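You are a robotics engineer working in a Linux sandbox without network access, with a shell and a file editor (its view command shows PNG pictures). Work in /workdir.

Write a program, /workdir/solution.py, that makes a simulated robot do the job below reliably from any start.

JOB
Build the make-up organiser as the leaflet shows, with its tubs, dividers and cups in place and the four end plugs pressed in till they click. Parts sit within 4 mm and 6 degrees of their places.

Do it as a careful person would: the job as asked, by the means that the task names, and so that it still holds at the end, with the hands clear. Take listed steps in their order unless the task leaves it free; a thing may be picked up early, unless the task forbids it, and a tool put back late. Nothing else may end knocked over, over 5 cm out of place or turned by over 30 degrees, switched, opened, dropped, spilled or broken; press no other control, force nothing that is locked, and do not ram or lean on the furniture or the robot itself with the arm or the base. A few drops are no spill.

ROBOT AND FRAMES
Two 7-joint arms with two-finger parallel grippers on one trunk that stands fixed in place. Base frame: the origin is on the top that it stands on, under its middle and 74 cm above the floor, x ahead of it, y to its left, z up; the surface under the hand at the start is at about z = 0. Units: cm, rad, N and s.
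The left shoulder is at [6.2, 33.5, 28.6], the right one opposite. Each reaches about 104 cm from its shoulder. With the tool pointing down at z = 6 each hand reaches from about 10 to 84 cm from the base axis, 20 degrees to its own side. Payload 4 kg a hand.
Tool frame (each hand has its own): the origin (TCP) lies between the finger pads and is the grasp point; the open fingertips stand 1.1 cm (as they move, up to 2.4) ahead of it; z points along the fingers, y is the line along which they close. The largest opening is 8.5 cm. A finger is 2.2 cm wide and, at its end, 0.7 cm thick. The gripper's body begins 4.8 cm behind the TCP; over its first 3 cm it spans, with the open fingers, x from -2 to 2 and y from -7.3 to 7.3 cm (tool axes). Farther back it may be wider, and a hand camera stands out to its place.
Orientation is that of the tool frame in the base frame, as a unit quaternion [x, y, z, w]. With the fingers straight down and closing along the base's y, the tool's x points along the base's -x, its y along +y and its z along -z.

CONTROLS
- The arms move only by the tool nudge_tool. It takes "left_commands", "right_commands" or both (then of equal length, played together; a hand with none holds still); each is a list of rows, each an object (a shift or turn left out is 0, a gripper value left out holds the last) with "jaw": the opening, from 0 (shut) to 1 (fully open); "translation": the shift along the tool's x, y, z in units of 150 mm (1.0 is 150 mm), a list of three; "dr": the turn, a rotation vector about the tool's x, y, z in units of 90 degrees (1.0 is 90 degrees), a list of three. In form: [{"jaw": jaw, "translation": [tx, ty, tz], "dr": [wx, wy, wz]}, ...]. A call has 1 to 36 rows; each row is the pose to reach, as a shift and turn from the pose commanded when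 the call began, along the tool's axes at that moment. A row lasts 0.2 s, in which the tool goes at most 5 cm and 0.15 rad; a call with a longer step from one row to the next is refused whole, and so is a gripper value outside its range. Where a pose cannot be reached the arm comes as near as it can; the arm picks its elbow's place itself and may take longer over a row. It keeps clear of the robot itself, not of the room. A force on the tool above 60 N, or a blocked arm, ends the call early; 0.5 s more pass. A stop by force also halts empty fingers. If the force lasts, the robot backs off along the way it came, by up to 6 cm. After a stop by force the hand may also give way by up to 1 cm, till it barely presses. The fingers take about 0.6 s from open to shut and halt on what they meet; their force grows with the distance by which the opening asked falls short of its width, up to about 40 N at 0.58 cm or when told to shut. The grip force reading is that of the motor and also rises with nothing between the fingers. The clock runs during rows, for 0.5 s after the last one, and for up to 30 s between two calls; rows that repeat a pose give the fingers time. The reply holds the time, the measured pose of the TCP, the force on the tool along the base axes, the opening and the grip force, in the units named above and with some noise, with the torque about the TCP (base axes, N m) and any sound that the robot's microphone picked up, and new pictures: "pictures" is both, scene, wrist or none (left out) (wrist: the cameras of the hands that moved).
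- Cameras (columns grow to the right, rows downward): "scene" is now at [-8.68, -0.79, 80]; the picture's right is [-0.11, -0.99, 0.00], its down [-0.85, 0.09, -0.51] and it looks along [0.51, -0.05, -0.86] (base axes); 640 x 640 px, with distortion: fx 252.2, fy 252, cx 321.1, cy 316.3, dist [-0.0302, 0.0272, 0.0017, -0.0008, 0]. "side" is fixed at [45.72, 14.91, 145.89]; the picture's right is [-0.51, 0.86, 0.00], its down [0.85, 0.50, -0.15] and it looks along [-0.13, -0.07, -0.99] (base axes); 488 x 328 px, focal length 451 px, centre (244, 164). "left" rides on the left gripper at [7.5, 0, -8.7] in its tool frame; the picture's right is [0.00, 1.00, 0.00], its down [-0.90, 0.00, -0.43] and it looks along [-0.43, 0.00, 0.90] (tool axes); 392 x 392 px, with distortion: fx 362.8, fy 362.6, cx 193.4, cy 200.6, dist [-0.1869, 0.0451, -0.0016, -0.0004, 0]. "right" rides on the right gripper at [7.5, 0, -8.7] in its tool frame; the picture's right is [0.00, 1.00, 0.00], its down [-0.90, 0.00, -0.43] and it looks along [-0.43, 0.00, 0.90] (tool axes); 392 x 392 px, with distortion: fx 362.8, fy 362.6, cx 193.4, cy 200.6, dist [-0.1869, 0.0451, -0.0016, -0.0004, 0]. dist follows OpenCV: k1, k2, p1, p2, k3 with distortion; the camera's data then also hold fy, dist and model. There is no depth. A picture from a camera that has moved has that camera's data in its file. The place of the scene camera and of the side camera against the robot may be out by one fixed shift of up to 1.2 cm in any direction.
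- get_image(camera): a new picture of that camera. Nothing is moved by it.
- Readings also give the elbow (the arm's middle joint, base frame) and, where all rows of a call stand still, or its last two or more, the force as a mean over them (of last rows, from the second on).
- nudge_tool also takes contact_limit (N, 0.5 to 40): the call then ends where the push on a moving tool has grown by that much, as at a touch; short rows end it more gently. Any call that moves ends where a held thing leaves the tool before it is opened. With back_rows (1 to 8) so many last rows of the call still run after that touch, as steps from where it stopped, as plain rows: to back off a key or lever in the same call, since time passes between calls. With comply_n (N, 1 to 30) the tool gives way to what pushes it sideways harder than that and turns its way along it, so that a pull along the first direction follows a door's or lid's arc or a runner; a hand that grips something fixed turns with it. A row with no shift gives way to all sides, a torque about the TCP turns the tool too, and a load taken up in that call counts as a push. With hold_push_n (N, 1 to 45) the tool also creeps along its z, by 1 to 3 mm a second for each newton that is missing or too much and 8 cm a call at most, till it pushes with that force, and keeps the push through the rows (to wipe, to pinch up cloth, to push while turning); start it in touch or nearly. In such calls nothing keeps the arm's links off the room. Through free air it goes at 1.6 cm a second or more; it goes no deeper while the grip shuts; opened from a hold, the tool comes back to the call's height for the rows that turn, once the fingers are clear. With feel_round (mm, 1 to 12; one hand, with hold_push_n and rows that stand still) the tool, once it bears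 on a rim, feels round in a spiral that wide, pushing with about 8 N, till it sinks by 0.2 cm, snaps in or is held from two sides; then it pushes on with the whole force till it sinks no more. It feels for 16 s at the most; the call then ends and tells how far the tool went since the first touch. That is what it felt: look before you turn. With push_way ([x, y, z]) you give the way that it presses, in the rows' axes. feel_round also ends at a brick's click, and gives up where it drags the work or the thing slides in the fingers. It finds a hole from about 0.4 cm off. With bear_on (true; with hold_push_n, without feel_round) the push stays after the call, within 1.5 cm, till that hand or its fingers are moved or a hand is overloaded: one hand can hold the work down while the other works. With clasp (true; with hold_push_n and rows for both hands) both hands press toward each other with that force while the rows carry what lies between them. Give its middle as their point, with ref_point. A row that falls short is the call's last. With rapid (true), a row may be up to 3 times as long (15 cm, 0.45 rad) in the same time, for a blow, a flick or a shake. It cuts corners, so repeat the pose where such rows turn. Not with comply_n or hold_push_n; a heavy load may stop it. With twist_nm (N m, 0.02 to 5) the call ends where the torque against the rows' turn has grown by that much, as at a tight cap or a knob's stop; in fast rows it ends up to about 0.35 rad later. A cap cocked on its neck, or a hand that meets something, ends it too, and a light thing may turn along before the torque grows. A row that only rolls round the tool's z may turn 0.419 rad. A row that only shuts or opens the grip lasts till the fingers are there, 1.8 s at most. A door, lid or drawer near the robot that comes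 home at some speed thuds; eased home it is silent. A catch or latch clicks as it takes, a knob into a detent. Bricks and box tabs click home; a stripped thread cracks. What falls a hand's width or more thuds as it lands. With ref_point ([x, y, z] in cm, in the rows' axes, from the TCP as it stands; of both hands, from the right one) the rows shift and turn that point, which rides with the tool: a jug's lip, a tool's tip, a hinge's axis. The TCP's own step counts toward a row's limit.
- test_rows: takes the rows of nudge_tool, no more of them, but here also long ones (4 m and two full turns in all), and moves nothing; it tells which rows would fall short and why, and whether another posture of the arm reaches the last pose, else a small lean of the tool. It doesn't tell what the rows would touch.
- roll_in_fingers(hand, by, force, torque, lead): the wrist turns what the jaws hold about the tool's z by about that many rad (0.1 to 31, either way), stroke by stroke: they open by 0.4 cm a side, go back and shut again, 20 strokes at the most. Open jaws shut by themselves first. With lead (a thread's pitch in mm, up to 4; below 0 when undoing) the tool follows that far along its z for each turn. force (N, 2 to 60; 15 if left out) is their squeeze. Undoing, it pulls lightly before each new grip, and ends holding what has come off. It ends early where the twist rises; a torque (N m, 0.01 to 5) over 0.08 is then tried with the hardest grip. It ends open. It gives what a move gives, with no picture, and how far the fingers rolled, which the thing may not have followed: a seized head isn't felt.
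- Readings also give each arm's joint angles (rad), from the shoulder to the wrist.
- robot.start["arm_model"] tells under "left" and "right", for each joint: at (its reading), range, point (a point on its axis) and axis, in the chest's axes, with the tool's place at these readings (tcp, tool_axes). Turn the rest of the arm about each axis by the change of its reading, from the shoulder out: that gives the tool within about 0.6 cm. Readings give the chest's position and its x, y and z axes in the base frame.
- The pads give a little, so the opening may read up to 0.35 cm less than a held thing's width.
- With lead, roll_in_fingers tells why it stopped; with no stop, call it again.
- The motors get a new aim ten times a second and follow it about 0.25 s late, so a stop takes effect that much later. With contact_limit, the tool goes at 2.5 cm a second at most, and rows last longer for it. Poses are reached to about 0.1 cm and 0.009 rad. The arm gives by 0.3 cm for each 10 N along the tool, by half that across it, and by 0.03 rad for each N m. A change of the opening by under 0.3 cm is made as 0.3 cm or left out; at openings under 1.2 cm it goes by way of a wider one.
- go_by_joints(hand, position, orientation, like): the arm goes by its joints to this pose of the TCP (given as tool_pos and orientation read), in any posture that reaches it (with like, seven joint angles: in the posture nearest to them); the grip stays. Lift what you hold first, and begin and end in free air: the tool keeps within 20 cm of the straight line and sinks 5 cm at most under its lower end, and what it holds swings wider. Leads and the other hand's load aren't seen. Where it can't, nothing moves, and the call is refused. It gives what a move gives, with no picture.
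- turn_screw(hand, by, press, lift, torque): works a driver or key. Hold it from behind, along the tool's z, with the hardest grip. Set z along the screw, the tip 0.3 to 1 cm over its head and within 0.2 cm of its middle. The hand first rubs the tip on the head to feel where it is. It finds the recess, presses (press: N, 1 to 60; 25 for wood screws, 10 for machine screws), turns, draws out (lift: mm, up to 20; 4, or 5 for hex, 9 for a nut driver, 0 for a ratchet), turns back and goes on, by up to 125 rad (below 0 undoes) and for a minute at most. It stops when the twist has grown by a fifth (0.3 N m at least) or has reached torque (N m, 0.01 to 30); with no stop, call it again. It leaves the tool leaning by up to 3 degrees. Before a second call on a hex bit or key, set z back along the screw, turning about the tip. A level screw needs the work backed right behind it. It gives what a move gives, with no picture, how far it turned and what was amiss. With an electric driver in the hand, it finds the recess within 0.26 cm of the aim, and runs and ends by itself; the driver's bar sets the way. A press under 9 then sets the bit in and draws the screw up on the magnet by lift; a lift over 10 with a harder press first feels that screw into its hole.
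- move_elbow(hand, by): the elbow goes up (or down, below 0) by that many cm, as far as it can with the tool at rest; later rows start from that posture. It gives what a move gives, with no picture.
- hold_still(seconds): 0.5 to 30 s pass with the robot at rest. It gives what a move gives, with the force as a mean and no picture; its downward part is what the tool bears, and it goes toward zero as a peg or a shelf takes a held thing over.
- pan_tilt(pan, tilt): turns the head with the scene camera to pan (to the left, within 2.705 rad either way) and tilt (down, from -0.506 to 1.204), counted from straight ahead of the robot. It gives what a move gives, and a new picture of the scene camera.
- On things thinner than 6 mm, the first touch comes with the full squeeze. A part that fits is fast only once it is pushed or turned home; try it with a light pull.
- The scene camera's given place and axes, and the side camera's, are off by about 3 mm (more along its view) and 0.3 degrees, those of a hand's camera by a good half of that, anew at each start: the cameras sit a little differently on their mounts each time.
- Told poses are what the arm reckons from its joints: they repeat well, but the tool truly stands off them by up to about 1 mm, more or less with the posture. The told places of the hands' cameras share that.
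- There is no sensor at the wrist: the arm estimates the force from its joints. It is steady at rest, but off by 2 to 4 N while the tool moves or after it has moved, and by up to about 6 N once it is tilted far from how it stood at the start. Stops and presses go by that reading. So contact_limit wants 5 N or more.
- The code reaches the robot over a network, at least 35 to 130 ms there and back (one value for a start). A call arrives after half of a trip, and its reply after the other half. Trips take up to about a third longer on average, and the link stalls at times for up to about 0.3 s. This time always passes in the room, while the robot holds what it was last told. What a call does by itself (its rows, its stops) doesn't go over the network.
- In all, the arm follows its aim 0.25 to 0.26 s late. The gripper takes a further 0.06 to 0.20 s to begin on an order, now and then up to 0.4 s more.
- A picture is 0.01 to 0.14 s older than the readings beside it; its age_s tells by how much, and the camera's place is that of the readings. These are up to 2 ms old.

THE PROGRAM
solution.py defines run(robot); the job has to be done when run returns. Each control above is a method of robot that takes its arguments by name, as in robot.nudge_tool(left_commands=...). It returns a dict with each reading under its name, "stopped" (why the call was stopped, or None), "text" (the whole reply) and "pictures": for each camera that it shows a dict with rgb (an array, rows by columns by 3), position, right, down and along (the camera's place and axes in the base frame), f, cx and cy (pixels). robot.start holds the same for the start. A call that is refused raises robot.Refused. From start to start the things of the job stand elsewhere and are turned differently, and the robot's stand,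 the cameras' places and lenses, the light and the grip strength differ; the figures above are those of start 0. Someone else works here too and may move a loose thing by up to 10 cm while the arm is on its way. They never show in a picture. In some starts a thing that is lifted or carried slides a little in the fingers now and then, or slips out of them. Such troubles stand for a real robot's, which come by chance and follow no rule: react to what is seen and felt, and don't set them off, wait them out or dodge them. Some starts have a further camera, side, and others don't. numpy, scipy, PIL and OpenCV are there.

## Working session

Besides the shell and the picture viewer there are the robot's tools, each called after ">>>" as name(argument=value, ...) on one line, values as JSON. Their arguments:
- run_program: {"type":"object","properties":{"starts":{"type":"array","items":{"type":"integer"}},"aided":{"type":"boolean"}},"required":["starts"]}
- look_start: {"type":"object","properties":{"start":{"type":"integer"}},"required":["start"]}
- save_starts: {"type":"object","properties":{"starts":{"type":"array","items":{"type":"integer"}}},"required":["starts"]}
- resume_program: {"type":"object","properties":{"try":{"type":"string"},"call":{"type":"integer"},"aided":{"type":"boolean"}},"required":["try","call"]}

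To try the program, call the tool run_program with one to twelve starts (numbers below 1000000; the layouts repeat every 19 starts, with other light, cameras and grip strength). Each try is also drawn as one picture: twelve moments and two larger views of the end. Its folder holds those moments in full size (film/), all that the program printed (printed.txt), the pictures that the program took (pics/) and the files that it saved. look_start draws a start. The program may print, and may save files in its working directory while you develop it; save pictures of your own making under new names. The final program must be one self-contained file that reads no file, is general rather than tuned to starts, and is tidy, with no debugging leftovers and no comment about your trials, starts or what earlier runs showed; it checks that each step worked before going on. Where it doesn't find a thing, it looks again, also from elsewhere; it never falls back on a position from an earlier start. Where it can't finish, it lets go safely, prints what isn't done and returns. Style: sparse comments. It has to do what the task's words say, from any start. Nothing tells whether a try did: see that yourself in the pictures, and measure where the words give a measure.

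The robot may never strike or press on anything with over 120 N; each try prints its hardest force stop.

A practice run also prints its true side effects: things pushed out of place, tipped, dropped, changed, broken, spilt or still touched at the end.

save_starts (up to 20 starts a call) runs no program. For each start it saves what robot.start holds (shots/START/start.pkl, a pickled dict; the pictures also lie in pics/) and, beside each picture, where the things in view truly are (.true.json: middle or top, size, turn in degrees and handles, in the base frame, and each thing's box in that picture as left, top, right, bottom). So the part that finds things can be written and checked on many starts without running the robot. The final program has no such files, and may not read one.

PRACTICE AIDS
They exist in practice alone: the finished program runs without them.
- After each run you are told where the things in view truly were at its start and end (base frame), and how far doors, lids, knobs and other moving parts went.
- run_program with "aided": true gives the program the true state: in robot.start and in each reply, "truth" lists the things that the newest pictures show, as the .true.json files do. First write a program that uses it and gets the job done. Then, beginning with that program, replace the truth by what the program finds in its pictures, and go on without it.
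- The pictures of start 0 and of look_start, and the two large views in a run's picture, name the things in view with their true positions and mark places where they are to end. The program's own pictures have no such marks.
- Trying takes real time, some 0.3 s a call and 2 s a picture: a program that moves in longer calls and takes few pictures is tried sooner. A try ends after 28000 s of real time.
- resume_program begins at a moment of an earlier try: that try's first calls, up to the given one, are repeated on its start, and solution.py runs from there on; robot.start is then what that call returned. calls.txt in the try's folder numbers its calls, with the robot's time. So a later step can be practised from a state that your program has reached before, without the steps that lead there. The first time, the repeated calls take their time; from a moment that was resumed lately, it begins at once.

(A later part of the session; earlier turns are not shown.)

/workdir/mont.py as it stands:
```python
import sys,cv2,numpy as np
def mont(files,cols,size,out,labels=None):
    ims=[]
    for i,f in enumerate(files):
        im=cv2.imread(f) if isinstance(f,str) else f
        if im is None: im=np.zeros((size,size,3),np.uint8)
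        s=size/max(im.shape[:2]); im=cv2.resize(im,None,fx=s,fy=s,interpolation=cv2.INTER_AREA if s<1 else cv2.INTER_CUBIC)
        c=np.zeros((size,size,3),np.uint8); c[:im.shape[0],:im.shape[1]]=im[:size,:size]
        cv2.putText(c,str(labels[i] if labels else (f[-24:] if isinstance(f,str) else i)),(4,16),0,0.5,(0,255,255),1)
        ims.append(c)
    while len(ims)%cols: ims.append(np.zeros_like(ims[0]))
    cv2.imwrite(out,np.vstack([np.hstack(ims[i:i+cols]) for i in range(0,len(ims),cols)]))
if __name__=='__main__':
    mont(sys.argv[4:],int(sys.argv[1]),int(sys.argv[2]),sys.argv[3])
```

```bash
cd /workdir && ls && cat src/a_geom.py
```

```text
dev.py
ds.py
exlib.py
g1.pkl
g1.py
g2.py
g3.py
g4.py
mont.py
ortho.py
pics
rs.py
runs
shots
solution.py
src
start0
t1.py
v
"""Builds the make-up organiser with two arms, guided by the cameras on their hands."""
from itertools import product

import cv2
import numpy as np
from scipy.spatial.transform import Rotation

DEG = np.pi / 180
SIGNS = (1, -1)


# ---------------------------------------------------------------- poses (4 x 4 matrices, cm)

def pose(shift=(0, 0, 0), turn=(0, 0, 0)):
    T = np.eye(4)
    T[:3, :3] = cv2.Rodrigues(np.array(turn, float))[0]
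    T[:3, 3] = shift
    return T


def spin(angle):
    return pose(turn=(0, 0, angle))


def lean(angle):
    return pose(turn=(0, angle, 0))


def raised(T, by):
    return pose((0, 0, by)) @ T


def inverse(T):
    return np.linalg.inv(T)


def apply(T, points):
    return np.asarray(points, float) @ T[:3, :3].T + T[:3, 3]


def turn_of(T):
    return Rotation.from_matrix(T[:3, :3]).as_rotvec()


def distance(A, B):
    return np.linalg.norm(A[:3, 3] - B[:3, 3])


def ramp(value, low, high):
    return np.clip((value - low) / (high - low), 0, 1)


DOWN = lean(np.pi)


# ---------------------------------------------------------------- shapes

class Shape:
    """A rigid thing as the edges that a camera sees and the solids that hide or obstruct."""

    def __init__(self, paint=None):
        self.paint = paint
        self.points, self.tangents = np.zeros((0, 3)), np.zeros((0, 3))
        self.boxes, self.tubes, self.hulls = [], [], []

    def _add(self, points, tangents):
        self.points = np.vstack([self.points, points])
        self.tangents = np.vstack([self.tangents, tangents])

    def line(self, a, b, pitch=0.6):
        a, b = np.array(a, float), np.array(b, float)
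        length = np.linalg.norm(b - a)
        n = int(np.ceil(length / pitch))
        self._add(a + np.outer((np.arange(n) + 0.5) / n, b - a), np.tile((b - a) / length, (n, 1)))

    def ring(self, x, y, r, z, n=24):
        a = np.arange(n) * 2 * np.pi / n
        self._add(np.c_[x + r * np.cos(a), y + r * np.sin(a), np.full(n, z)], np.c_[-np.sin(a), np.cos(a), 0 * a])

    def rect(self, x, y, half_x, half_y, z, corner=0.0):
        for s in SIGNS:
            self.line((x - half_x + corner, y + s * half_y, z), (x + half_x - corner, y + s * half_y, z))
            self.line((x + s * half_x, y - half_y + corner, z), (x + s * half_x, y + half_y - corner, z))

    def box(self, xs, ys, zs):
        self.boxes.append([min(xs), min(ys), min(zs), max(xs), max(ys), max(zs)])
        self.hulls.append(np.array(list(product(xs, ys, zs)), float))

    def tube(self, x, y, bore, r, z0, z1):
        self.tubes.append([x, y, bore, r, z0, z1])
        around = np.arange(12) * np.pi / 6
        self.hulls.append(np.array([(x + r * np.cos(a), y + r * np.sin(a), z) for a in around for z in (z0, z1)]))

    @property
    def corners(self):
        return np.vstack(self.hulls)

    @property
    def middle(self):
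        return (self.corners.min(0) + self.corners.max(0)) / 2

    def edges(self, eye):
        """The fixed edges plus the outlines of the round solids as seen from the eye."""
        points, tangents = [self.points], [self.tangents]
        for x, y, _, r, z0, z1 in self.tubes:
            n = max(3, int((z1 - z0) / 0.5))
            z = z0 + (np.arange(n) + 0.5) / n * (z1 - z0)
            toward = np.arctan2(eye[1] - y, eye[0] - x)
            half = np.arccos(min(1, r / np.hypot(eye[0] - x, eye[1] - y)))
            for a in (toward + half, toward - half):
                points.append(np.c_[np.full(n, x + r * np.cos(a)), np.full(n, y + r * np.sin(a)), z])
                tangents.append(np.tile((0, 0, 1.0), (n, 1)))
        return np.vstack(points), np.vstack(tangents)

    def hides(self, points, eye, grow):
        """Which points are hidden from the eye by the solids, these grown by a margin."""
        ray = eye - points
        ray[abs(ray) < 1e-9] = 1e-9
        hidden = np.zeros(len(points), bool)
        if self.boxes:
            boxes = np.array(self.boxes)
            a = (boxes[:, :3] - grow - points[:, None]) / ray[:, None]
            b = (boxes[:, 3:] + grow - points[:, None]) / ray[:, None]
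            enter, leave = np.minimum(a, b).max(2), np.maximum(a, b).min(2)
            hidden |= ((leave > np.maximum(enter, 0)) & (enter < 1)).any(1)
        if self.tubes:
            x, y, bore, r, z0, z1 = np.array(self.tubes).T
            a, b = (z0 - grow - points[:, 2:]) / ray[:, 2:], (z1 + grow - points[:, 2:]) / ray[:, 2:]
            enter, leave = np.maximum(np.minimum(a, b), 0), np.minimum(np.maximum(a, b), 1)
            origin = (points[:, :1] - x) + 1j * (points[:, 1:2] - y)
            along = ray[:, :1] + 1j * ray[:, 1:2]
            nearest = np.clip(-(origin / along).real, enter, np.maximum(enter, leave))
            farthest = np.maximum(abs(origin + enter * along), abs(origin + leave * along))
            hidden |= ((leave > enter) & (abs(origin + nearest * along) < r + grow) & (farthest > bore - grow)).any(1)
        return hidden


SOCKETS = [(a * 9.8, b * 5.3) for a, b in product(SIGNS, SIGNS)]


def add_sockets(shape, z0, z1):
    for x, y in SOCKETS:
        shape.tube(x, y, 0.8, 1.25, z0, z1)
        shape.ring(x, y, 0.8, z1)
        shape.ring(x, y, 1.25, z1)


def make_base():
    shape = Shape("black")
    shape.box((-11, 11), (-6.5, 6.5), (0, 0.8))
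    shape.rect(0, 0, 11, 6.5, 0.8, 0.3)
    shape.rect(0, 0, 11, 6.5, 0, 0.3)
    add_sockets(shape, 0.8, 2.6)
    for s in SIGNS:
        shape.rect(s * 4.07, 0, 3.75, 4.58, 1.0)
    return shape


def make_shelf(ringed):
    shape = Shape("black")
    shape.box((-11, 11), (-6.5, 6.5), (1.4, 1.8))
    shape.rect(0, 0, 11, 6.5, 1.4, 0.3)
    add_sockets(shape, 0, 3.4)
    for x, y in SOCKETS:
        shape.ring(x, y, 1.25, 0)
    for s in SIGNS:
        shape.box((-8.62, 8.62), (s * 6.2, s * 6.5), (1.8, 3.4))
        shape.box((s * 10.7, s * 11), (-4.12, 4.12), (1.8, 3.4))
        for inset, z in ((0, 3.4), (0.3, 3.4), (0.3, 1.8)):
            shape.line((-8.62, s * (6.5 - inset), z), (8.62, s * (6.5 - inset), z))
            shape.line((s * (11 - inset), -4.12, z), (s * (11 - inset), 4.12, z))
        if ringed:
            shape.tube(s * 4.2, 0, 2.66, 2.94, 1.8, 2.6)
            for r, z in product((2.66, 2.94), (1.8, 2.6)):
                shape.ring(s * 4.2, 0, r, z, 32)
            continue
        for end, flank in product(SIGNS, SIGNS):
            xs = (s * 3.4 + flank * 0.27, s * 3.4 + flank * 0.56)
            shape.box(xs, (end * 5.43, end * 6.2), (1.8, 3.4))
            shape.line((xs[0], end * 5.43, 3.4), (xs[1], end * 5.43, 3.4))
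            for x in xs:
                shape.line((x, end * 5.5, 3.4), (x, end * 6.15, 3.4), 0.22)
                shape.line((x, end * 5.43, 2.0), (x, end * 5.43, 3.3), 0.45)
    return shape


def make_post():
    shape = Shape("gold")
    shape.tube(0, 0, 0, 0.8, 0.15, 8.35)
    for r, z in ((0.645, 0), (0.8, 0.15), (0.8, 8.35), (0.645, 8.5)):
        shape.ring(0, 0, r, z)
    return shape


def make_plug():
    shape = Shape("gold")
    shape.tube(0, 0, 0, 0.78, 0.05, 1.2)
    shape.tube(0, 0, 0, 1.25, 1.2, 2.2)
    shape.box((-0.66, 0.66), (-0.66, 0.66), (2.2, 2.5))
    for r, z in ((0.78, 0.05), (1.25, 1.2), (1.25, 2.2), (0.95, 2.5)):
        shape.ring(0, 0, r, z, 32)
    return shape


def make_cup():
    shape = Shape("pink")
    shape.tube(0, 0, 2.23, 2.5, 0.35, 6)
    shape.tube(0, 0, 0, 2.5, 0, 0.35)
    for r, z in ((2.5, 0), (2.23, 0.35), (2.23, 6), (2.5, 6)):
        shape.ring(0, 0, r, z, 40)
    return shape


def make_tub():
    shape = Shape("pink")
    shape.box((-3.55, 3.55), (-4.44, 4.44), (0, 0.3))
    for s in SIGNS:
        shape.box((s * 3.3, s * 3.55), (-4.44, 4.44), (0, 4))
        shape.box((-3.55, 3.55), (s * 4.19, s * 4.44), (0, 4))
    for inset, z in ((0, 0), (0.25, 0.3), (0, 4), (0.25, 4)):
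        shape.rect(0, 0, 3.55 - inset, 4.44 - inset, z, 0.8)
    return shape


def make_divider():
    shape = Shape("pink")
    shape.box((-0.18, 0.18), (-6, 6), (0, 4.2))
    for s, z in product(SIGNS, (0, 4.2)):
        shape.line((s * 0.18, -5.9, z), (s * 0.18, 5.9, z))
        shape.line((-0.15, s * 6, z), (0.15, s * 6, z), 0.1)
    for a, b in product(SIGNS, SIGNS):
        shape.line((a * 0.18, b * 6, 0.2), (a * 0.18, b * 6, 4.0), 0.5)
    return shape


SHAPES = {"base": make_base(), "grooved shelf": make_shelf(False), "ringed shelf": make_shelf(True),
          "post": make_post(), "plug": make_plug(), "cup": make_cup(), "tub": make_tub(), "divider": make_divider()}
ROUND = ("post", "plug", "cup")
HOLDERS = {"post": Shape(), "divider": Shape()}
HOLDERS["post"].tube(0, 0, 0, 1.2, 0, 1.6)
HOLDERS["divider"].box((-0.55, 0.55), (-6.4, 6.4), (0, 1.2))


def fingertip(gap):
    """How far the fingertips stand ahead of the tool's origin."""
    return np.sqrt(5.7 ** 2 - (gap / 2 - 0.55) ** 2) - 3.28


def make_hand(gap):
    shape, tip, half = Shape(), fingertip(gap), gap / 2
    for s in SIGNS:
        shape.box((-1.1, 1.1), (s * half, s * (half + 0.7)), (tip - 3.75, tip))
        for back, out, wide in ((1.2, 1.35, 0.9), (2.5, 1.9, 1.2), (3.8, 3.0, 1.8)):
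            shape.box((-wide, wide), (s * (half + 0.3), s * (half + out)), (tip - back - 3, tip - back))
    shape.box((-2, 2), (-5.6 - 0.2 * gap, 5.6 + 0.2 * gap), (-9, min(-4.8, tip - 6.5)))
    return shape
```

```bash
cd /workdir && cat src/b_vision.py
```

```text
# ---------------------------------------------------------------- pictures

MOUNT = pose((7.5, 0, -8.73), (0, -25.5 * DEG, 0)) @ spin(np.pi / 2)
WOOD = np.array([0.15, 0.25])


class Camera:
    """What is learnt about a hand's camera: its true seat on the hand and its colour cast."""

    def __init__(self):
        self.mount = MOUNT
        self.cast = np.zeros(2)

    def seat_by_fingers(self, view):
        fingers, tip = Shape(), fingertip(view.gap)
        for s in SIGNS:
            y = s * view.gap / 2
            fingers.line((-0.8, y, tip), (0.8, y, tip), 0.13)
            fingers.line((-1.1, y, tip - 0.4), (-1.1, y, tip - 3.3), 0.24)
            fingers.line((1.1, y + s * 0.645, tip - 0.45), (1.1, y + s * 0.645, tip - 1), 0.14)
            fingers.line((1.1, y + s * 0.15, tip - 0.37), (1.1, y + s * 0.5, tip - 0.37), 0.04)
        found, _ = fit(fingers, view.tool, [view], (0.45, 0.45, 0.45, 0.002, 0.002, 0.002), (0, 1, 2),
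                       frame=view.tool @ MOUNT, cover=None)
        return inverse(found) @ view.tool @ self.mount

    def calibrate(self, views):
        seats = [self.seat_by_fingers(view) for view in views]
        self.mount = pose(np.median([seat[:3, 3] for seat in seats], 0)) @ pose(turn=turn_of(MOUNT))
        chroma = np.vstack([view.chroma()[:240:4, ::4].reshape(-1, 2) for view in views])
        wood = WOOD
        for radius in (0.16, 0.12, 0.08, 0.08):
            wood = np.median(chroma[np.linalg.norm(chroma - wood, axis=1) < radius], 0)
        self.cast = wood - WOOD


class View:
    """One picture of a hand's camera."""

    def __init__(self, reply, hand, camera):
        self.data = data = reply["pictures"][hand]
        self.camera, self.gap = camera, reply[hand + "_finger_gap"]
        axes = np.array([data["right"], data["down"], data["along"]]).T
        self.tool = pose(reply[hand + "_tool_pos"], Rotation.from_matrix(axes @ MOUNT[:3, :3].T).as_rotvec())
        self.rgb = data["rgb"].astype(np.float32)
        self.hand = make_hand(self.gap)
        self.grain = self._edge_directions()
        self._paints = None
        self.clear = np.zeros(self.rgb.shape[:2], np.float32)
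        self.clear[2:-2, 2:-2] = 1
        for hull in self.hand.hulls[:-1]:
            hull = np.rint(self.project(apply(self.tool, hull))).astype(np.int32)
            cv2.fillConvexPoly(self.clear, cv2.convexHull(hull), 0)
        self.clear = cv2.erode(self.clear, np.ones((9, 9)))

    @property
    def eye(self):
        return (self.tool @ self.camera.mount)[:3, 3]

    def project(self, points):
        local = apply(inverse(self.tool @ self.camera.mount), points)
        depth = np.maximum(local[..., 2], 0.1)
        x, y = np.clip(local[..., 0] / depth, -1, 1), np.clip(local[..., 1] / depth, -1, 1)
        k1, k2, p1, p2, _ = self.data.get("dist", (0,) * 5)
        r2 = x * x + y * y
        radial = 1 + k1 * r2 + k2 * r2 * r2
        u = self.data["f"] * (x * radial + 2 * p1 * x * y + p2 * (r2 + 2 * x * x))
        v = self.data.get("fy", self.data["f"]) * (y * radial + p1 * (r2 + 2 * y * y) + 2 * p2 * x * y)
        return np.stack([u + self.data["cx"], v + self.data["cy"]], -1)

    def shows(self, points, cover):
        """Which points lie in the picture, hidden neither by the hand nor by the (shape, pose) pairs of cover."""
        pixels = self.project(points)
        seen = ((pixels > 4) & (pixels < np.array(self.rgb.shape[1::-1]) - 5)).all(1)
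        for shape, T in [] if cover is None else [(self.hand, self.tool), *cover]:
            back = inverse(T)
            seen[seen] = ~shape.hides(apply(back, points[seen]), apply(back, self.eye), 0.06)
        return seen

    def _edge_directions(self):
        """Per pixel, twice the angle of the edge's normal as a complex number; 1 long at a clear edge."""
        soft = cv2.GaussianBlur(16 * np.sqrt(self.rgb), None, 0.8)
        slope = (cv2.Sobel(soft, -1, 1, 0) + 1j * cv2.Sobel(soft, -1, 0, 1)) / 8
        field = (slope ** 2).sum(2) / ((abs(slope) ** 2).sum(2) + 16)
        return cv2.GaussianBlur(field.real, None, 0.8) + 1j * cv2.GaussianBlur(field.imag, None, 0.8)

    def chroma(self):
        return -np.diff(np.log(cv2.GaussianBlur(self.rgb, None, 0.8) + 8))

    def paint(self, name):
        """Per pixel, how much it looks like that material."""
        if self._paints is None:
            red, yellow = np.moveaxis(self.chroma() - self.camera.cast, 2, 0)
            light = cv2.GaussianBlur(self.rgb.mean(2), None, 0.8)
            bright = np.percentile(light, 85)
            around = cv2.morphologyEx(light, cv2.MORPH_OPEN, cv2.getStructuringElement(cv2.MORPH_ELLIPSE, (27, 27)))
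            gold = ramp(yellow - red, 0.15, 0.23) * ramp(light / bright, 0.15, 0.3)
            glare = ramp(light - around, 20, 45) * ramp(light / bright, 1.05, 1.15) * ramp(red, 0.1, 0.05)
            paints = {"gold": np.maximum(gold, glare),
                      "pink": ramp(red - 0.7 * yellow, 0.07, 0.15) * ramp(yellow, -0.2, -0.1),
                      "black": ramp(light / bright, 0.72, 0.56) * ramp(np.hypot(red - 0.02, yellow - 0.02), 0.2, 0.14),
                      "wood": ramp(yellow, 0.15, 0.2) * (1 - gold)}
            self._paints = {key: value.astype(np.float32) for key, value in paints.items()}
        return self._paints[name]

    def nearest_edges(self, pixels, normals, reach):
        """Offset along each normal to the best edge within reach (px), and that edge's clearness."""
        steps = np.arange(-np.ceil(reach) - 1, np.ceil(reach) + 1.1, 0.5)
        profile = 0
        for aside in (-1, 0, 1):
            at = pixels[:, None] + steps[:, None] * normals[:, None] + aside * (normals[:, ::-1] * (1, -1))[:, None]
            profile = profile + cv2.remap(self.rgb, at.astype(np.float32), None, cv2.INTER_CUBIC,
                                          borderMode=cv2.BORDER_REPLICATE) / 3
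        slope = np.linalg.norm(profile[:, 2:] - profile[:, :-2], axis=2)
        before, here, after = slope[:, :-2], slope[:, 1:-1], slope[:, 2:]
        steps = steps[2:-2]
        merit = ((here >= before) & (here > after)) * np.minimum(here, 25) ** 0.7 * np.exp(-1.4 * (steps / reach) ** 2)
        best = np.arange(len(pixels)), merit.argmax(1)
        between = (before - after)[best] / np.minimum((before - 2 * here + after)[best], -1e-9)
        return steps[best[1]] + 0.25 * np.clip(between, -1, 1), (merit[best] > 0) * ramp(here[best], 2, 12)


def sample(image, pixels):
    column = np.clip(np.rint(pixels[..., 0]).astype(int), 0, image.shape[1] - 1)
    return image[np.clip(np.rint(pixels[..., 1]).astype(int), 0, image.shape[0] - 1), column]


def outline(shape, T, view, cover, frame):
    """The visible edge points of a shape: their pixels, normals and how the pixels move with the pose."""
    eye = apply(inverse(T), view.eye)
    points, tangents = shape.edges(eye)
    free = ~shape.hides(points, eye, -0.02)
    points, tangents = apply(T, points[free]), tangents[free] @ T[:3, :3].T
    pixels = view.project(points)
    along = view.project(points + 0.01 * tangents) - pixels
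    length = np.linalg.norm(along, axis=1)
    keep = view.shows(points, cover) & (length > 0.02)
    points, pixels = points[keep], pixels[keep]
    normals = along[keep, ::-1] * (1, -1) / length[keep, None]
    moves = [points + 1e-3 * axis for axis in frame[:3, :3].T]
    moves += [points + 1e-3 * np.cross(axis, points - frame[:3, 3]) for axis in frame[:3, :3].T]
    return pixels, normals, np.moveaxis(view.project(np.array(moves)) - pixels, 0, 2) / 1e-3


def grid_search(outlines, spread, axes):
    """The change of pose along the given axes that lays the most edge points on edges."""
    axes, ranges = list(axes), []
    for axis in axes:
        speed = max(np.percentile(np.linalg.norm(slopes[..., axis], axis=1), 80) for _, (_, _, slopes) in outlines)
        n = int(np.clip(spread[axis] * speed / 1.7, 1, 11 if len(axes) > 2 else 24))
        ranges.append(np.linspace(-spread[axis], spread[axis], 2 * n + 1))
    trials = np.array(list(product(*ranges)), np.float32)
    merit = 0
    thin = 1 + sum(len(pixels) for _, (pixels, _, _) in outlines) // 260
    for view, parts in outlines:
        pixels, normals, slopes = (part[::thin] for part in parts)
        moved = pixels.astype(np.float32) + np.tensordot(trials, slopes[..., axes].astype(np.float32), (1, 2))
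        merit = merit + (sample(view.grain, moved) @ (normals[:, 0] - 1j * normals[:, 1]) ** 2).real
    change = np.zeros(6)
    change[axes] = trials[np.argmax(merit * (1 - 0.04 * ((trials / spread[axes]) ** 2).sum(1)))]
    return change


def fit(shape, guess, views, spread, search=(), frame=None, cover=()):
    """Fits a shape's edges to the pictures; returns its pose and the share of edges that were found.

    spread is the doubt in the guess: three shifts and three turns along the axes of frame."""
    spread = np.array(spread, float)
    frame = pose(apply(guess, shape.middle)) if frame is None else frame

    def changed(change):
        return frame @ pose(change[:3], change[3:]) @ inverse(frame) @ guess

    def outlines(change):
        found = [(view, outline(shape, changed(change), view, cover, frame)) for view in views]
        return [(view, parts) for view, parts in found if len(parts[0]) >= 8]

    change = np.zeros(6)
    if search and outlines(change):
        change = grid_search(outlines(change), spread, search)
    for reach in (3, 2, 1.5, 1.5):
        rows, misses, weights = [], [], []
        for view, (pixels, normals, slopes) in outlines(change):
            miss, clearness = view.nearest_edges(pixels, normals, reach)
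            rows.append(np.einsum("ni,nik->nk", normals, slopes))
            misses.append(miss)
            weights.append(clearness * min(2, 80 / len(miss)))
        if not rows:
            return guess, 0.0
        rows, misses, weights = np.vstack(rows), np.concatenate(misses), np.concatenate(weights)
        step = np.zeros(6)
        for _ in range(5):
            weighted = rows.T * weights / (1 + ((misses - rows @ step) / (0.3 * reach)) ** 2)
            step = np.linalg.solve(weighted @ rows + np.diag(spread ** -2), weighted @ misses - change / spread ** 2)
        change += step
    agreement = [(sample(view.grain, pixels) * (normals[:, 0] - 1j * normals[:, 1]) ** 2).real
                 for view, (pixels, normals, _) in outlines(change)]
    return changed(change), np.concatenate(agreement).mean() if agreement else 0.0


def painted(shape, T, views, cover=()):
    """The share of a shape's picture that has its colour."""
    points = apply(T, shape.middle + 0.75 * (shape.points - shape.middle))
    values = np.concatenate([sample(view.paint(shape.paint), view.project(points[view.shows(points, cover)]))
                             for view in views])
    return values.mean() if len(values) else 0.0


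# ---------------------------------------------------------------- finding things

CELL = 0.2
TRAY_FLOOR = 0.5
FOUND, SURE = 0.3, 0.5


class Plan:
    """A patch of the table as a raster, rows along y and columns along x."""

    def __init__(self, low, high):
        self.low = np.array(low, float)
        self.x, self.y = np.meshgrid(np.arange(low[0], high[0], CELL), np.arange(low[1], high[1], CELL))

    def cells(self, points):
        return (np.asarray(points)[..., :2] - self.low) / CELL

    def stamp(self, points):
        """The cells under the convex hull of the points."""
        mask = np.zeros(self.x.shape, np.uint8)
        cv2.fillConvexPoly(mask, cv2.convexHull(np.rint(self.cells(points) * 16).astype(np.int32)), 1, shift=4)
        return mask

    def paint(self, views, name, z):
        """The mean of the pictures' paint on the level z; things at that level come out sharp."""
        points = np.dstack([self.x, self.y, np.full_like(self.x, z)])
        total, weight = 0, 0.05
        for view in views:
            pixels = view.project(points).astype(np.float32)
            seen = cv2.remap(view.clear, pixels, None, cv2.INTER_LINEAR)
            total, weight = total + seen * cv2.remap(view.paint(name), pixels, None, cv2.INTER_LINEAR), weight + seen
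        return total / weight


def disc(radius):
    size = 2 * int(round(radius / CELL)) + 1
    return cv2.getStructuringElement(cv2.MORPH_ELLIPSE, (size, size))


def resting(kind, turn):
    """The pose of a part so turned, lying on z = 0 with its middle over the origin."""
    T = pose(turn=turn)
    shape = SHAPES[kind]
    middle = apply(T, shape.middle)
    return pose((-middle[0], -middle[1], -apply(T, np.vstack([shape.corners, shape.points]))[:, 2].min())) @ T


# the ways in which a part can rest: its turn, the level where it shows best, the span and step of headings to try
UPRIGHT, ON_SIDE, ON_HEAD = (0, 0, 0), (0, np.pi / 2, 0), (0, np.pi, 0)
RESTS = {"base": [(UPRIGHT, 0.8, 180, 5)],
         "grooved shelf": [(UPRIGHT, 2.6, 180, 5)],
         "ringed shelf": [(UPRIGHT, 2.6, 180, 5)],
         "tub": [(UPRIGHT, 3.0, 180, 6)],
         "cup": [(UPRIGHT, 4.5, 1, 1)],
         "divider": [(UPRIGHT, 4.2, 180, 3)],
         "post": [(UPRIGHT, 8.5, 1, 1), (ON_SIDE, 0.8, 180, 6)],
         "plug": [(UPRIGHT, 2.3, 1, 1), (ON_SIDE, 1.3, 360, 30), (ON_HEAD, 1.2, 1, 1)]}


def sightings(kind, rest, views, plan, taken, count):
    """Rough poses at which a blot of the part's colour has the part's outline."""
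    turn, level, span, step = rest
    shape, T = SHAPES[kind], resting(kind, turn)
    paint = plan.paint(views, shape.paint, level + TRAY_FLOOR / 2).astype(np.float32) * ~taken
    reach = np.linalg.norm(apply(T, shape.corners)[:, :2], axis=1).max() + 1.6
    half = np.ceil(reach / CELL) * CELL
    small = Plan((-half, -half), (half + CELL / 2, half + CELL / 2))
    headings = np.arange(0, span, step) * DEG
    best, heading = np.full(paint.shape, -1, np.float32), np.zeros(paint.shape)
    for angle in headings:
        inside = small.stamp(apply(spin(angle) @ T, shape.corners))
        around = cv2.dilate(inside, disc(1.2)) - cv2.dilate(inside, disc(0.4))
        merit = cv2.filter2D(paint, -1, inside / inside.sum() - around / around.sum(), borderType=cv2.BORDER_CONSTANT)
        heading[merit > best] = angle
        best = np.maximum(best, merit)
    for _ in range(count):
        cell = np.unravel_index(best.argmax(), best.shape)
        if best[cell] < 0.2:
            return
        x, y = plan.x[cell], plan.y[cell]
        for angle in headings if kind == "plug" else [heading[cell]]:
            yield pose((x, y, TRAY_FLOOR / 2), (0, 0, angle)) @ T
        best[np.hypot(plan.x - x, plan.y - y) < 0.6 * reach] = 0


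def facing(views, shape, T, count=4):
    """The views that show most of a part."""
    corners = apply(T, shape.points[::4])
    shown = [(view.shows(corners, ()).mean() - 0.002 * np.linalg.norm(view.eye - T[:3, 3]), i)
             for i, view in enumerate(views)]
    return [views[i] for share, i in sorted(shown, reverse=True)[:count] if share > 0.25]


def holder(kind, T):
    """The tray's stand round the foot of an upright post or divider, as a list of (shape, pose)."""
    return [(HOLDERS[kind], T)] if kind in HOLDERS and T[2, 2] > 0.9 else []


def doubt(kind, T, shift, height, heading):
    """The spread and the search axes for fitting a part that rests on something."""
    rocking = 0.03 if "shelf" in kind else 0.004
    if kind in ROUND and abs(T[2, 2]) > 0.9:
        return (shift, shift, height, rocking, rocking, 1e-4), (0, 1)
    return (shift, shift, height, rocking, rocking, heading * (3 if kind == "plug" else 1)), (0, 1, 5)


def settle(kind, guess, views, cover):
    """Refines a rough pose; returns it with a score for how well edges and colour bear it out."""
    shape = SHAPES[kind]
    views = facing(views, shape, guess)
    if not views:
        return guess, 0.0
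    cover = [(other, T) for other, T in cover if distance(T, guess) < 25] + holder(kind, guess)
    rough, _ = fit(shape, guess, views, *doubt(kind, guess, 0.7, 0.2, 0.09), cover=cover)
    foot = apply(rough, np.vstack([shape.corners, shape.points]))[:, 2].min()
    fits = [fit(shape, raised(rough, level - foot), views, *doubt(kind, guess, 0.35, 0.15 if "shelf" in kind else 0.04, 0.03),
                cover=cover) for level in (0, TRAY_FLOOR)]
    T, support = max(fits, key=lambda item: item[1])
    return T, support * min(1, painted(shape, T, views, cover) / 0.7)


def find(kind, count, views, plan, taken, cover):
    """Up to count poses of a kind of part outside the taken cells, the surest first."""
    shape, found = SHAPES[kind], []
    for rest in RESTS[kind]:
        scored = [settle(kind, guess, views, cover) for guess in sightings(kind, rest, views, plan, taken, count + 1)]
        found = sorted(found + scored, key=lambda item: -item[1])
        spots = []
        for T, score in found:
            spot = apply(T, shape.middle)[:2]
            if score > FOUND and all(np.linalg.norm(spot - other) > 1.5 for other, _, _ in spots):
                spots.append((spot, T, score))
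        if len(spots) >= count and spots[count - 1][2] > SURE:
            break
    return [(T, score) for _, T, score in spots[:count]]


def find_leaflet(views, plan):
    """The pose of the middle of the leaflet's foot: a long edge with wood before it and beside it."""
    wood = plan.paint(views, "wood", 0).astype(np.float32)
    small, best = Plan((-8, -25), (8.1, 25.1)), (0, None)
    for angle in np.arange(-8, 8.1, 2) * DEG:
        band = lambda xs, ys: small.stamp(apply(spin(angle), list(product(xs, ys, [0]))))
        before, paper = band((-1.4, -0.2), (-20, 20)), band((0.2, 1.6), (-20, 20))
        beside = band((0.2, 1.6), (22, 24)) + band((0.2, 1.6), (-24, -22))
        kernel = 0.7 * before / before.sum() + 0.3 * beside / beside.sum() - paper / paper.sum()
        merit = cv2.filter2D(wood, -1, kernel, borderType=cv2.BORDER_CONSTANT) * (plan.x > 36) * (abs(plan.y) < 25)
        cell = np.unravel_index(merit.argmax(), merit.shape)
        if merit[cell] > best[0]:
            best = merit[cell], pose((plan.x[cell], plan.y[cell], 0), (0, 0, angle))
    return best
```

```bash
cd /workdir && cat src/c_motion.py src/d_scene.py dev.py t1.py
```

```text
# ---------------------------------------------------------------- moving the arms

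SHOULDER = np.array([6, 33, 28.58])
UPPER_ARM, FOREARM, HAND_LENGTH = 42.08, 31.43, 30.95
OPEN = 8.5
TALL = 150
MARGINS = (0.25, 0.7, 1.4, 2.6)


class Trouble(Exception):
    """A step went wrong in a way that calls for a fresh look and another try."""


class Slipped(Trouble):
    """The held part has left the fingers."""


def pointing(at, heading, tilt=0.0):
    """A tool pose with the fingers down; a positive tilt leans the wrist to the camera's side."""
    return pose(at, (0, 0, heading)) @ lean(-tilt) @ DOWN


def joint_angles(tools, side):
    """The joints for an array of tool poses, with the elbow straight above the line from shoulder to wrist."""
    mirror = np.diag([1, side, 1, 1])
    tools = mirror @ np.asarray(tools) @ mirror
    wrist = tools[:, :3, 3] - HAND_LENGTH * tools[:, :3, 2] - SHOULDER
    span = np.linalg.norm(wrist, axis=1)
    azimuth = np.arctan2(wrist[:, 1], wrist[:, 0])
    elbow = np.arccos(np.clip((span ** 2 - UPPER_ARM ** 2 - FOREARM ** 2) / (2 * UPPER_ARM * FOREARM), -1, 1))
    upper = np.arccos(wrist[:, 2] / span) - np.arctan2(FOREARM * np.sin(elbow), UPPER_ARM + FOREARM * np.cos(elbow))
    forearm = Rotation.from_euler("ZY", np.c_[azimuth, upper + elbow]).as_matrix()
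    W = forearm.transpose(0, 2, 1) @ tools[:, :3, :3] * (-1, -1, 1)
    return np.c_[-azimuth, upper, 0 * span, elbow, np.arctan2(W[:, 1, 2], W[:, 0, 2]),
                 np.arccos(np.clip(W[:, 2, 2], -1, 1)), np.arctan2(W[:, 2, 1], -W[:, 2, 0])]


def joint_room(tools, side):
    """How far (rad) the tightest joint is from its working range; below 0 the pose is out of reach."""
    q = joint_angles(tools, side)
    return np.min([1.5 - abs(q[:, 0]), q[:, 3] - 0.3, 2.49 - q[:, 3], 1.9 - abs(q[:, 4]), q[:, 5] - 0.3,
                   2.0 - q[:, 5], 2.85 - abs(q[:, 6])], 0)


def box_points(low, high, pitch):
    """Points on a box's faces."""
    axes = [np.linspace(a, b, int(np.ceil((b - a) / pitch)) + 1) for a, b in zip(low, high)]
    points = np.stack(np.meshgrid(*axes), -1).reshape(-1, 3)
    return points[((points == low) | (points == high)).any(1)]


def hand_points(gap):
    """Points on the outside of fingers, palm, camera and wrist, in the tool's frame."""
    boxes = [(box, 0.75 if box[5] > 0.8 else 1.3) for box in np.array(make_hand(gap).boxes)]
    boxes += [(np.array(box), 2) for box in ((4, -3, -12.5, 10.8, 3, -7.5), (-6, -3.5, -12, -2, 3.5, -7),
                                             (-4, -4, -17, 4, 4, -8.5), (0, -5.7, -17, 8.8, 5.7, -13.5))]
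    boxes.append((np.array((-4.5, -4.5, -35, 4.5, 4.5, -17)), 3))
    return np.vstack([box_points(box[:3], box[3:], pitch) for box, pitch in boxes])


class Terrain:
    """The height of whatever stands in the way, widened by each of the margins."""

    def __init__(self, plan, height):
        self.plan = plan
        self.levels = [cv2.dilate(height.astype(np.float32), disc(margin)) + 0.5 * margin for margin in MARGINS]

    def lift(self, tools, points):
        """For each margin and tool pose, how far it has to rise for the points to be clear."""
        tools = np.asarray(tools, np.float32)
        points = points.astype(np.float32) @ tools[:, :3, :3].transpose(0, 2, 1) + tools[:, None, :3, 3]
        cells = self.plan.cells(points)
        return np.array([(sample(level, cells) - points[..., 2]).max(1) for level in self.levels])


def between(A, B, step=4.0, turn=0.12, extra_turns=0):
    """Poses from A to B that start and end gently, turning about the vertical the short way or a longer one."""
    heading = np.angle((B[0, 1] + 1j * B[1, 1]) / (A[0, 1] + 1j * A[1, 1])) + 2 * np.pi * extra_turns
    rest = turn_of(inverse(A) @ spin(-heading) @ B)
    n = int(np.ceil(1.3 * max(distance(A, B) / step, (abs(heading) + np.linalg.norm(rest)) / turn, 0.1)))
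    speed = np.minimum(1, (0.5 + np.minimum(np.arange(n), np.arange(n)[::-1])) / (0.2 * n))
    path = []
    for share in np.cumsum(speed) / speed.sum():
        T = spin(share * heading) @ A @ pose(turn=share * rest)
        T[:3, 3] = A[:3, 3] + share * (B[:3, 3] - A[:3, 3])
        path.append(T)
    return path


def route(A, B, side, terrain, points, floor):
    """A way up from A, across and down to B that keeps the points clear and above floor; None if there is none."""
    def at_level(T, z):
        return raised(T, z - T[2, 3])

    def over_hub(T, z):
        return pointing((36, 22 * side, z), np.arctan2(-T[0, 1], T[1, 1]))

    for by_hub, higher, extra in product((False, True), (0, 6, 14), (0, 1, -1)):
        z = max(A[2, 3], B[2, 3])
        first, last = (over_hub(T, z) if by_hub else at_level(T, z) for T in (A, B))
        across = [at_level(A, z)] + between(at_level(A, z), first) + between(first, last, extra_turns=extra)
        across += between(last, at_level(B, z))
        lowest = min(apply(T, points)[:, 2].min() for T in across)
        rise = max(0, terrain.lift(across, points)[-1].max(), floor - lowest) + higher
        across = [raised(T, rise) for T in across]
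        if z + rise < 48 and joint_room(across, side).min() > min(0, joint_room([A], side)[0]) - 0.02:
            return between(A, across[0], 3) + across[2:] + between(across[-1], B, 3)
    return None


class Arm:
    def __init__(self, robot, name, side):
        self.robot, self.name, self.side = robot, name, side
        self.camera = Camera()
        self.holding = False
        self.read(robot.start)
        self.aim = self.at

    def read(self, reply):
        self.reply = reply
        self.at = pose(reply[self.name + "_tool_pos"], Rotation.from_quat(reply[self.name + "_orientation"]).as_rotvec())
        self.gap = reply[self.name + "_finger_gap"]
        self.force = np.array(reply[self.name + "_ft_force"])

    def call(self, path, gap=None, **options):
        """Plays one call's worth of poses; tells whether it ran to its end."""
        steps = [inverse(self.aim) @ T for T in path]
        rows = [{"translation": (step[:3, 3] / 15).round(6).tolist(),
                 "dr": (turn_of(step) / (np.pi / 2)).round(6).tolist()} for step in steps]
        if gap is not None:
            rows[0]["jaw"] = float(np.clip(gap / OPEN, 0, 1))
        self.read(self.robot.nudge_tool(**{self.name + "_commands": rows}, **options))
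        on_course = not self.reply["stopped"] and (distance(self.at, path[-1]) < 0.4 or self.holding)
        self.aim = path[-1] if on_course else self.at
        if self.holding and (self.gap < 0.08 or "left the" in (self.reply["stopped"] or "")):
            self.holding = False
            raise Slipped("the part slipped out of the fingers")
        return not self.reply["stopped"]

    def follow(self, path, gap=None, look=False, **options):
        """Plays a path of any length; with look, takes a picture at its end."""
        path = list(path) + [path[-1]] * look
        while path:
            n = 1
            while n < min(len(path), 36) and np.linalg.norm(turn_of(inverse(self.aim) @ path[n])) < 2.9:
                n += 1
            n -= look and len(path) - n == 1
            part, path = path[:n], path[n:]
            if not self.call(part, gap, **options, **({"pictures": "wrist"} if look and not path else {})):
                return False
        return True

    def go(self, path, gap=None, look=False):
        """Follows a path that ought to be free."""
        if not self.follow(path, gap, look):
            raise Trouble(f"the {self.name} arm was stopped: {self.reply['stopped']}")
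        return View(self.reply, self.name, self.camera) if look else None

    def move(self, target, gap=None, look=False, step=3.0):
        return self.go(between(self.aim, target, step), gap, look)

    def feel(self, target, step, limit):
        """Goes straight toward the target till a touch; tells whether it got there untouched."""
        return self.follow(between(self.aim, target, step, 0.05), contact_limit=limit)

    def jaws(self, gap):
        self.call([self.aim] * 3, gap)

    def unwind(self, target):
        """Takes the plain posture at the target, by the joints."""
        like = joint_angles([target], self.side)[0].tolist()
        self.read(self.robot.go_by_joints(hand=self.name, position=target[:3, 3].tolist(), like=like,
                                          orientation=Rotation.from_matrix(target[:3, :3]).as_quat().tolist()))
        self.aim = self.at


# ---------------------------------------------------------------- what stands where

STOCK = {"ringed shelf": 1, "base": 1, "grooved shelf": 1, "tub": 2, "cup": 2, "divider": 2, "post": 8, "plug": 4}
LEAFLET_HALF_WIDTH, LEAFLET_HEIGHT, LEAFLET_SLOPE = 22, 28, 2.4


class Part:
    def __init__(self, kind, T):
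        self.kind, self.shape, self.pose = kind, SHAPES[kind], T

    @property
    def middle(self):
        return apply(self.pose, self.shape.middle)


class Scene:
    def __init__(self):
        self.plan = Plan((-4, -84), (84, 84))
        self.loose, self.built = [], []
        self.leaflet = None
        self.ground = np.zeros(self.plan.x.shape, np.float32)

    @property
    def base(self):
        return self.built[0]

    def cover(self, but=None):
        parts = [part for part in self.built + self.loose if part is not but]
        return [(part.shape, part.pose) for part in parts]

    def shift_built(self, change):
        for part in self.built:
            part.pose = change @ part.pose

    def behind_leaflet(self):
        """Per cell, how far it lies behind the leaflet's foot; below 0 where the leaflet isn't."""
        local = apply(inverse(self.leaflet), np.dstack([self.plan.x, self.plan.y, 0 * self.plan.x]))
        return np.where(abs(local[..., 1]) < LEAFLET_HALF_WIDTH, local[..., 0], -1)

    def taken(self):
        """The cells in which no further part is to be looked for."""
        taken = self.behind_leaflet() > 0
        for part in self.built + self.loose:
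            taken |= self.plan.stamp(apply(part.pose, part.shape.corners)) > 0
        return taken

    def missing(self, kind):
        return STOCK[kind] - sum(part.kind == kind for part in self.built + self.loose)

    def learn_room(self, views):
        merit, self.leaflet = find_leaflet(views, self.plan)
        bare = self.plan.paint(views, "wood", 0) > 0.5
        seen = self.plan.paint(views, "black", 0) < 0.5
        trays = cv2.morphologyEx((~bare & seen).astype(np.uint8), cv2.MORPH_OPEN, disc(2.5))
        self.ground = TRAY_FLOOR * trays + 0.4 * cv2.morphologyEx(trays, cv2.MORPH_GRADIENT, disc(0.3))
        return merit

    def discover(self, views):
        for kind in STOCK:
            if self.missing(kind):
                for T, score in find(kind, self.missing(kind), views, self.plan, self.taken(), self.cover()):
                    part = Part(kind, T)
                    part.score = score
                    (self.built if kind == "base" else self.loose).append(part)

    def terrain(self, other_arm, but=None):
        """What an arm has to keep clear of."""
        plan = self.plan
        height = np.maximum(self.ground, np.minimum(LEAFLET_SLOPE * self.behind_leaflet(), LEAFLET_HEIGHT))
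        solids = self.cover(but) + [stand for part in self.loose for stand in holder(part.kind, part.pose)]
        for shape, T in solids:
            for hull in shape.hulls:
                hull = apply(T, hull)
                height = np.maximum(height, plan.stamp(hull) * np.float32(hull[:, 2].max()))
        for side in SIGNS:
            height[np.hypot(plan.x - SHOULDER[0], plan.y - side * SHOULDER[1]) < 5.5] = 36
        other = np.vstack([apply(other_arm.at, hand_points(other_arm.gap)), SHOULDER * (1, other_arm.side, 1)])
        height[plan.stamp(other) > 0] = TALL
        height[(plan.x < 2) | (plan.x > self.far) | (plan.y < self.right) | (plan.y > self.left)] = TALL
        return Terrain(plan, height)

    def set_bounds(self):
        """Walls may stand close by, so the arms keep near the area in which things were seen."""
        corners = np.vstack([apply(part.pose, part.shape.corners) for part in self.loose + self.built])
        self.left, self.right = max(60, corners[:, 1].max() + 10), min(-55, corners[:, 1].min() - 10)
        self.far = max(self.leaflet[0, 3] + 17, corners[:, 0].max() + 5)
import glob,pickle,sys,time,json,re
exec(''.join(open(f).read() for f in sorted(glob.glob('/workdir/src/*.py'))))
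from mont import mont
np.set_printoptions(precision=2,suppress=True,linewidth=200)
def rdir(s): return 'runs/005_start0' if s==0 else ('runs/006_start%d'%s if s<10 else 'runs/007_start%d'%s)
def loadviews(pat,cams=None):
    cams=cams or {'left':Camera(),'right':Camera()}; vs=[]
    for f in sorted(glob.glob(pat)):
        p,d,h=pickle.load(open(f,'rb'))[:3]; v=View({**d,'pictures':{h:p}},h,cams[h]); v.name=h; vs.append(v)
    return vs,cams
def survey(s):
    vs,cams=loadviews(rdir(s)+'/x*.pkl')
    for h in cams: cams[h].calibrate([v for v in vs if v.name==h])
    return vs,cams
def draw(v,items,Z=2,gamma=.7):
    im=cv2.resize((255*(v.rgb[...,::-1]/255)**gamma).astype(np.uint8),None,fx=Z,fy=Z,interpolation=cv2.INTER_CUBIC)
    for k,(sh,T) in enumerate(items):
        px,n,_=outline(sh,T,v,[c for j,c in enumerate(items) if j!=k],np.eye(4))
        for a in px: cv2.circle(im,tuple(np.round((a+.5)*Z-.5).astype(int)),1,(0,255,0),-1)
    return im
NM={'rack base':'base','grooved shelf':'grooved shelf','ringed shelf':'ringed shelf','rack post':'post','little tub':'tub','brush cup':'cup','shelf divider':'divider'}
def truth(s):
    out=[]
    for t in json.load(open(f'shots/{s}/pics/000_scene.true.json'))['things'] if not os.path.exists(rdir(s)+'/start.pkl') else pickle.load(open(rdir(s)+'/start.pkl','rb'))['truth']:
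        if t['name'] in NM: out.append((NM[t['name']],pose(np.array(t['centre'])-[0,0,t['size'][2]/2],(0,0,t['yaw']*DEG))))
    return out
import os
from dev import *
ims=[]
for s in map(int,sys.argv[1:]):
    vs,cams=survey(s); tr=truth(s); sc=Scene(); t=time.time(); m=sc.learn_room(vs); sc.discover(vs)
    o='%d %.0fs leaf %.2f %s %.0f |'%(s,time.time()-t,m,sc.leaflet[:2,3],turn_of(sc.leaflet)[2]/DEG)
    for kind in STOCK:
        o+=' '+kind[:3]
        for p in sc.built+sc.loose:
            if p.kind!=kind: continue
            T=p.pose; e=[(distance(T,U),U) for k,U in tr if k==kind]; d,U=min(e,key=lambda x:x[0]) if e else (9,0)
            o+=' %d'%(100*p.score)+('' if d<.25 else '%s'%(T-U)[:3,3].round(1) if d<1 else '@%.1f%s'%(T[2,3],'' if T[2,2]>.9 else 'L' if T[2,2]>-.5 else 'H'))
        if sc.missing(kind): o+=' MISSING%d'%sc.missing(kind)
    print(o.replace('0.','.').replace('  ',' '),flush=True)
    pickle.dump(sc,open(f'v/scene{s}.pkl','wb'))
```

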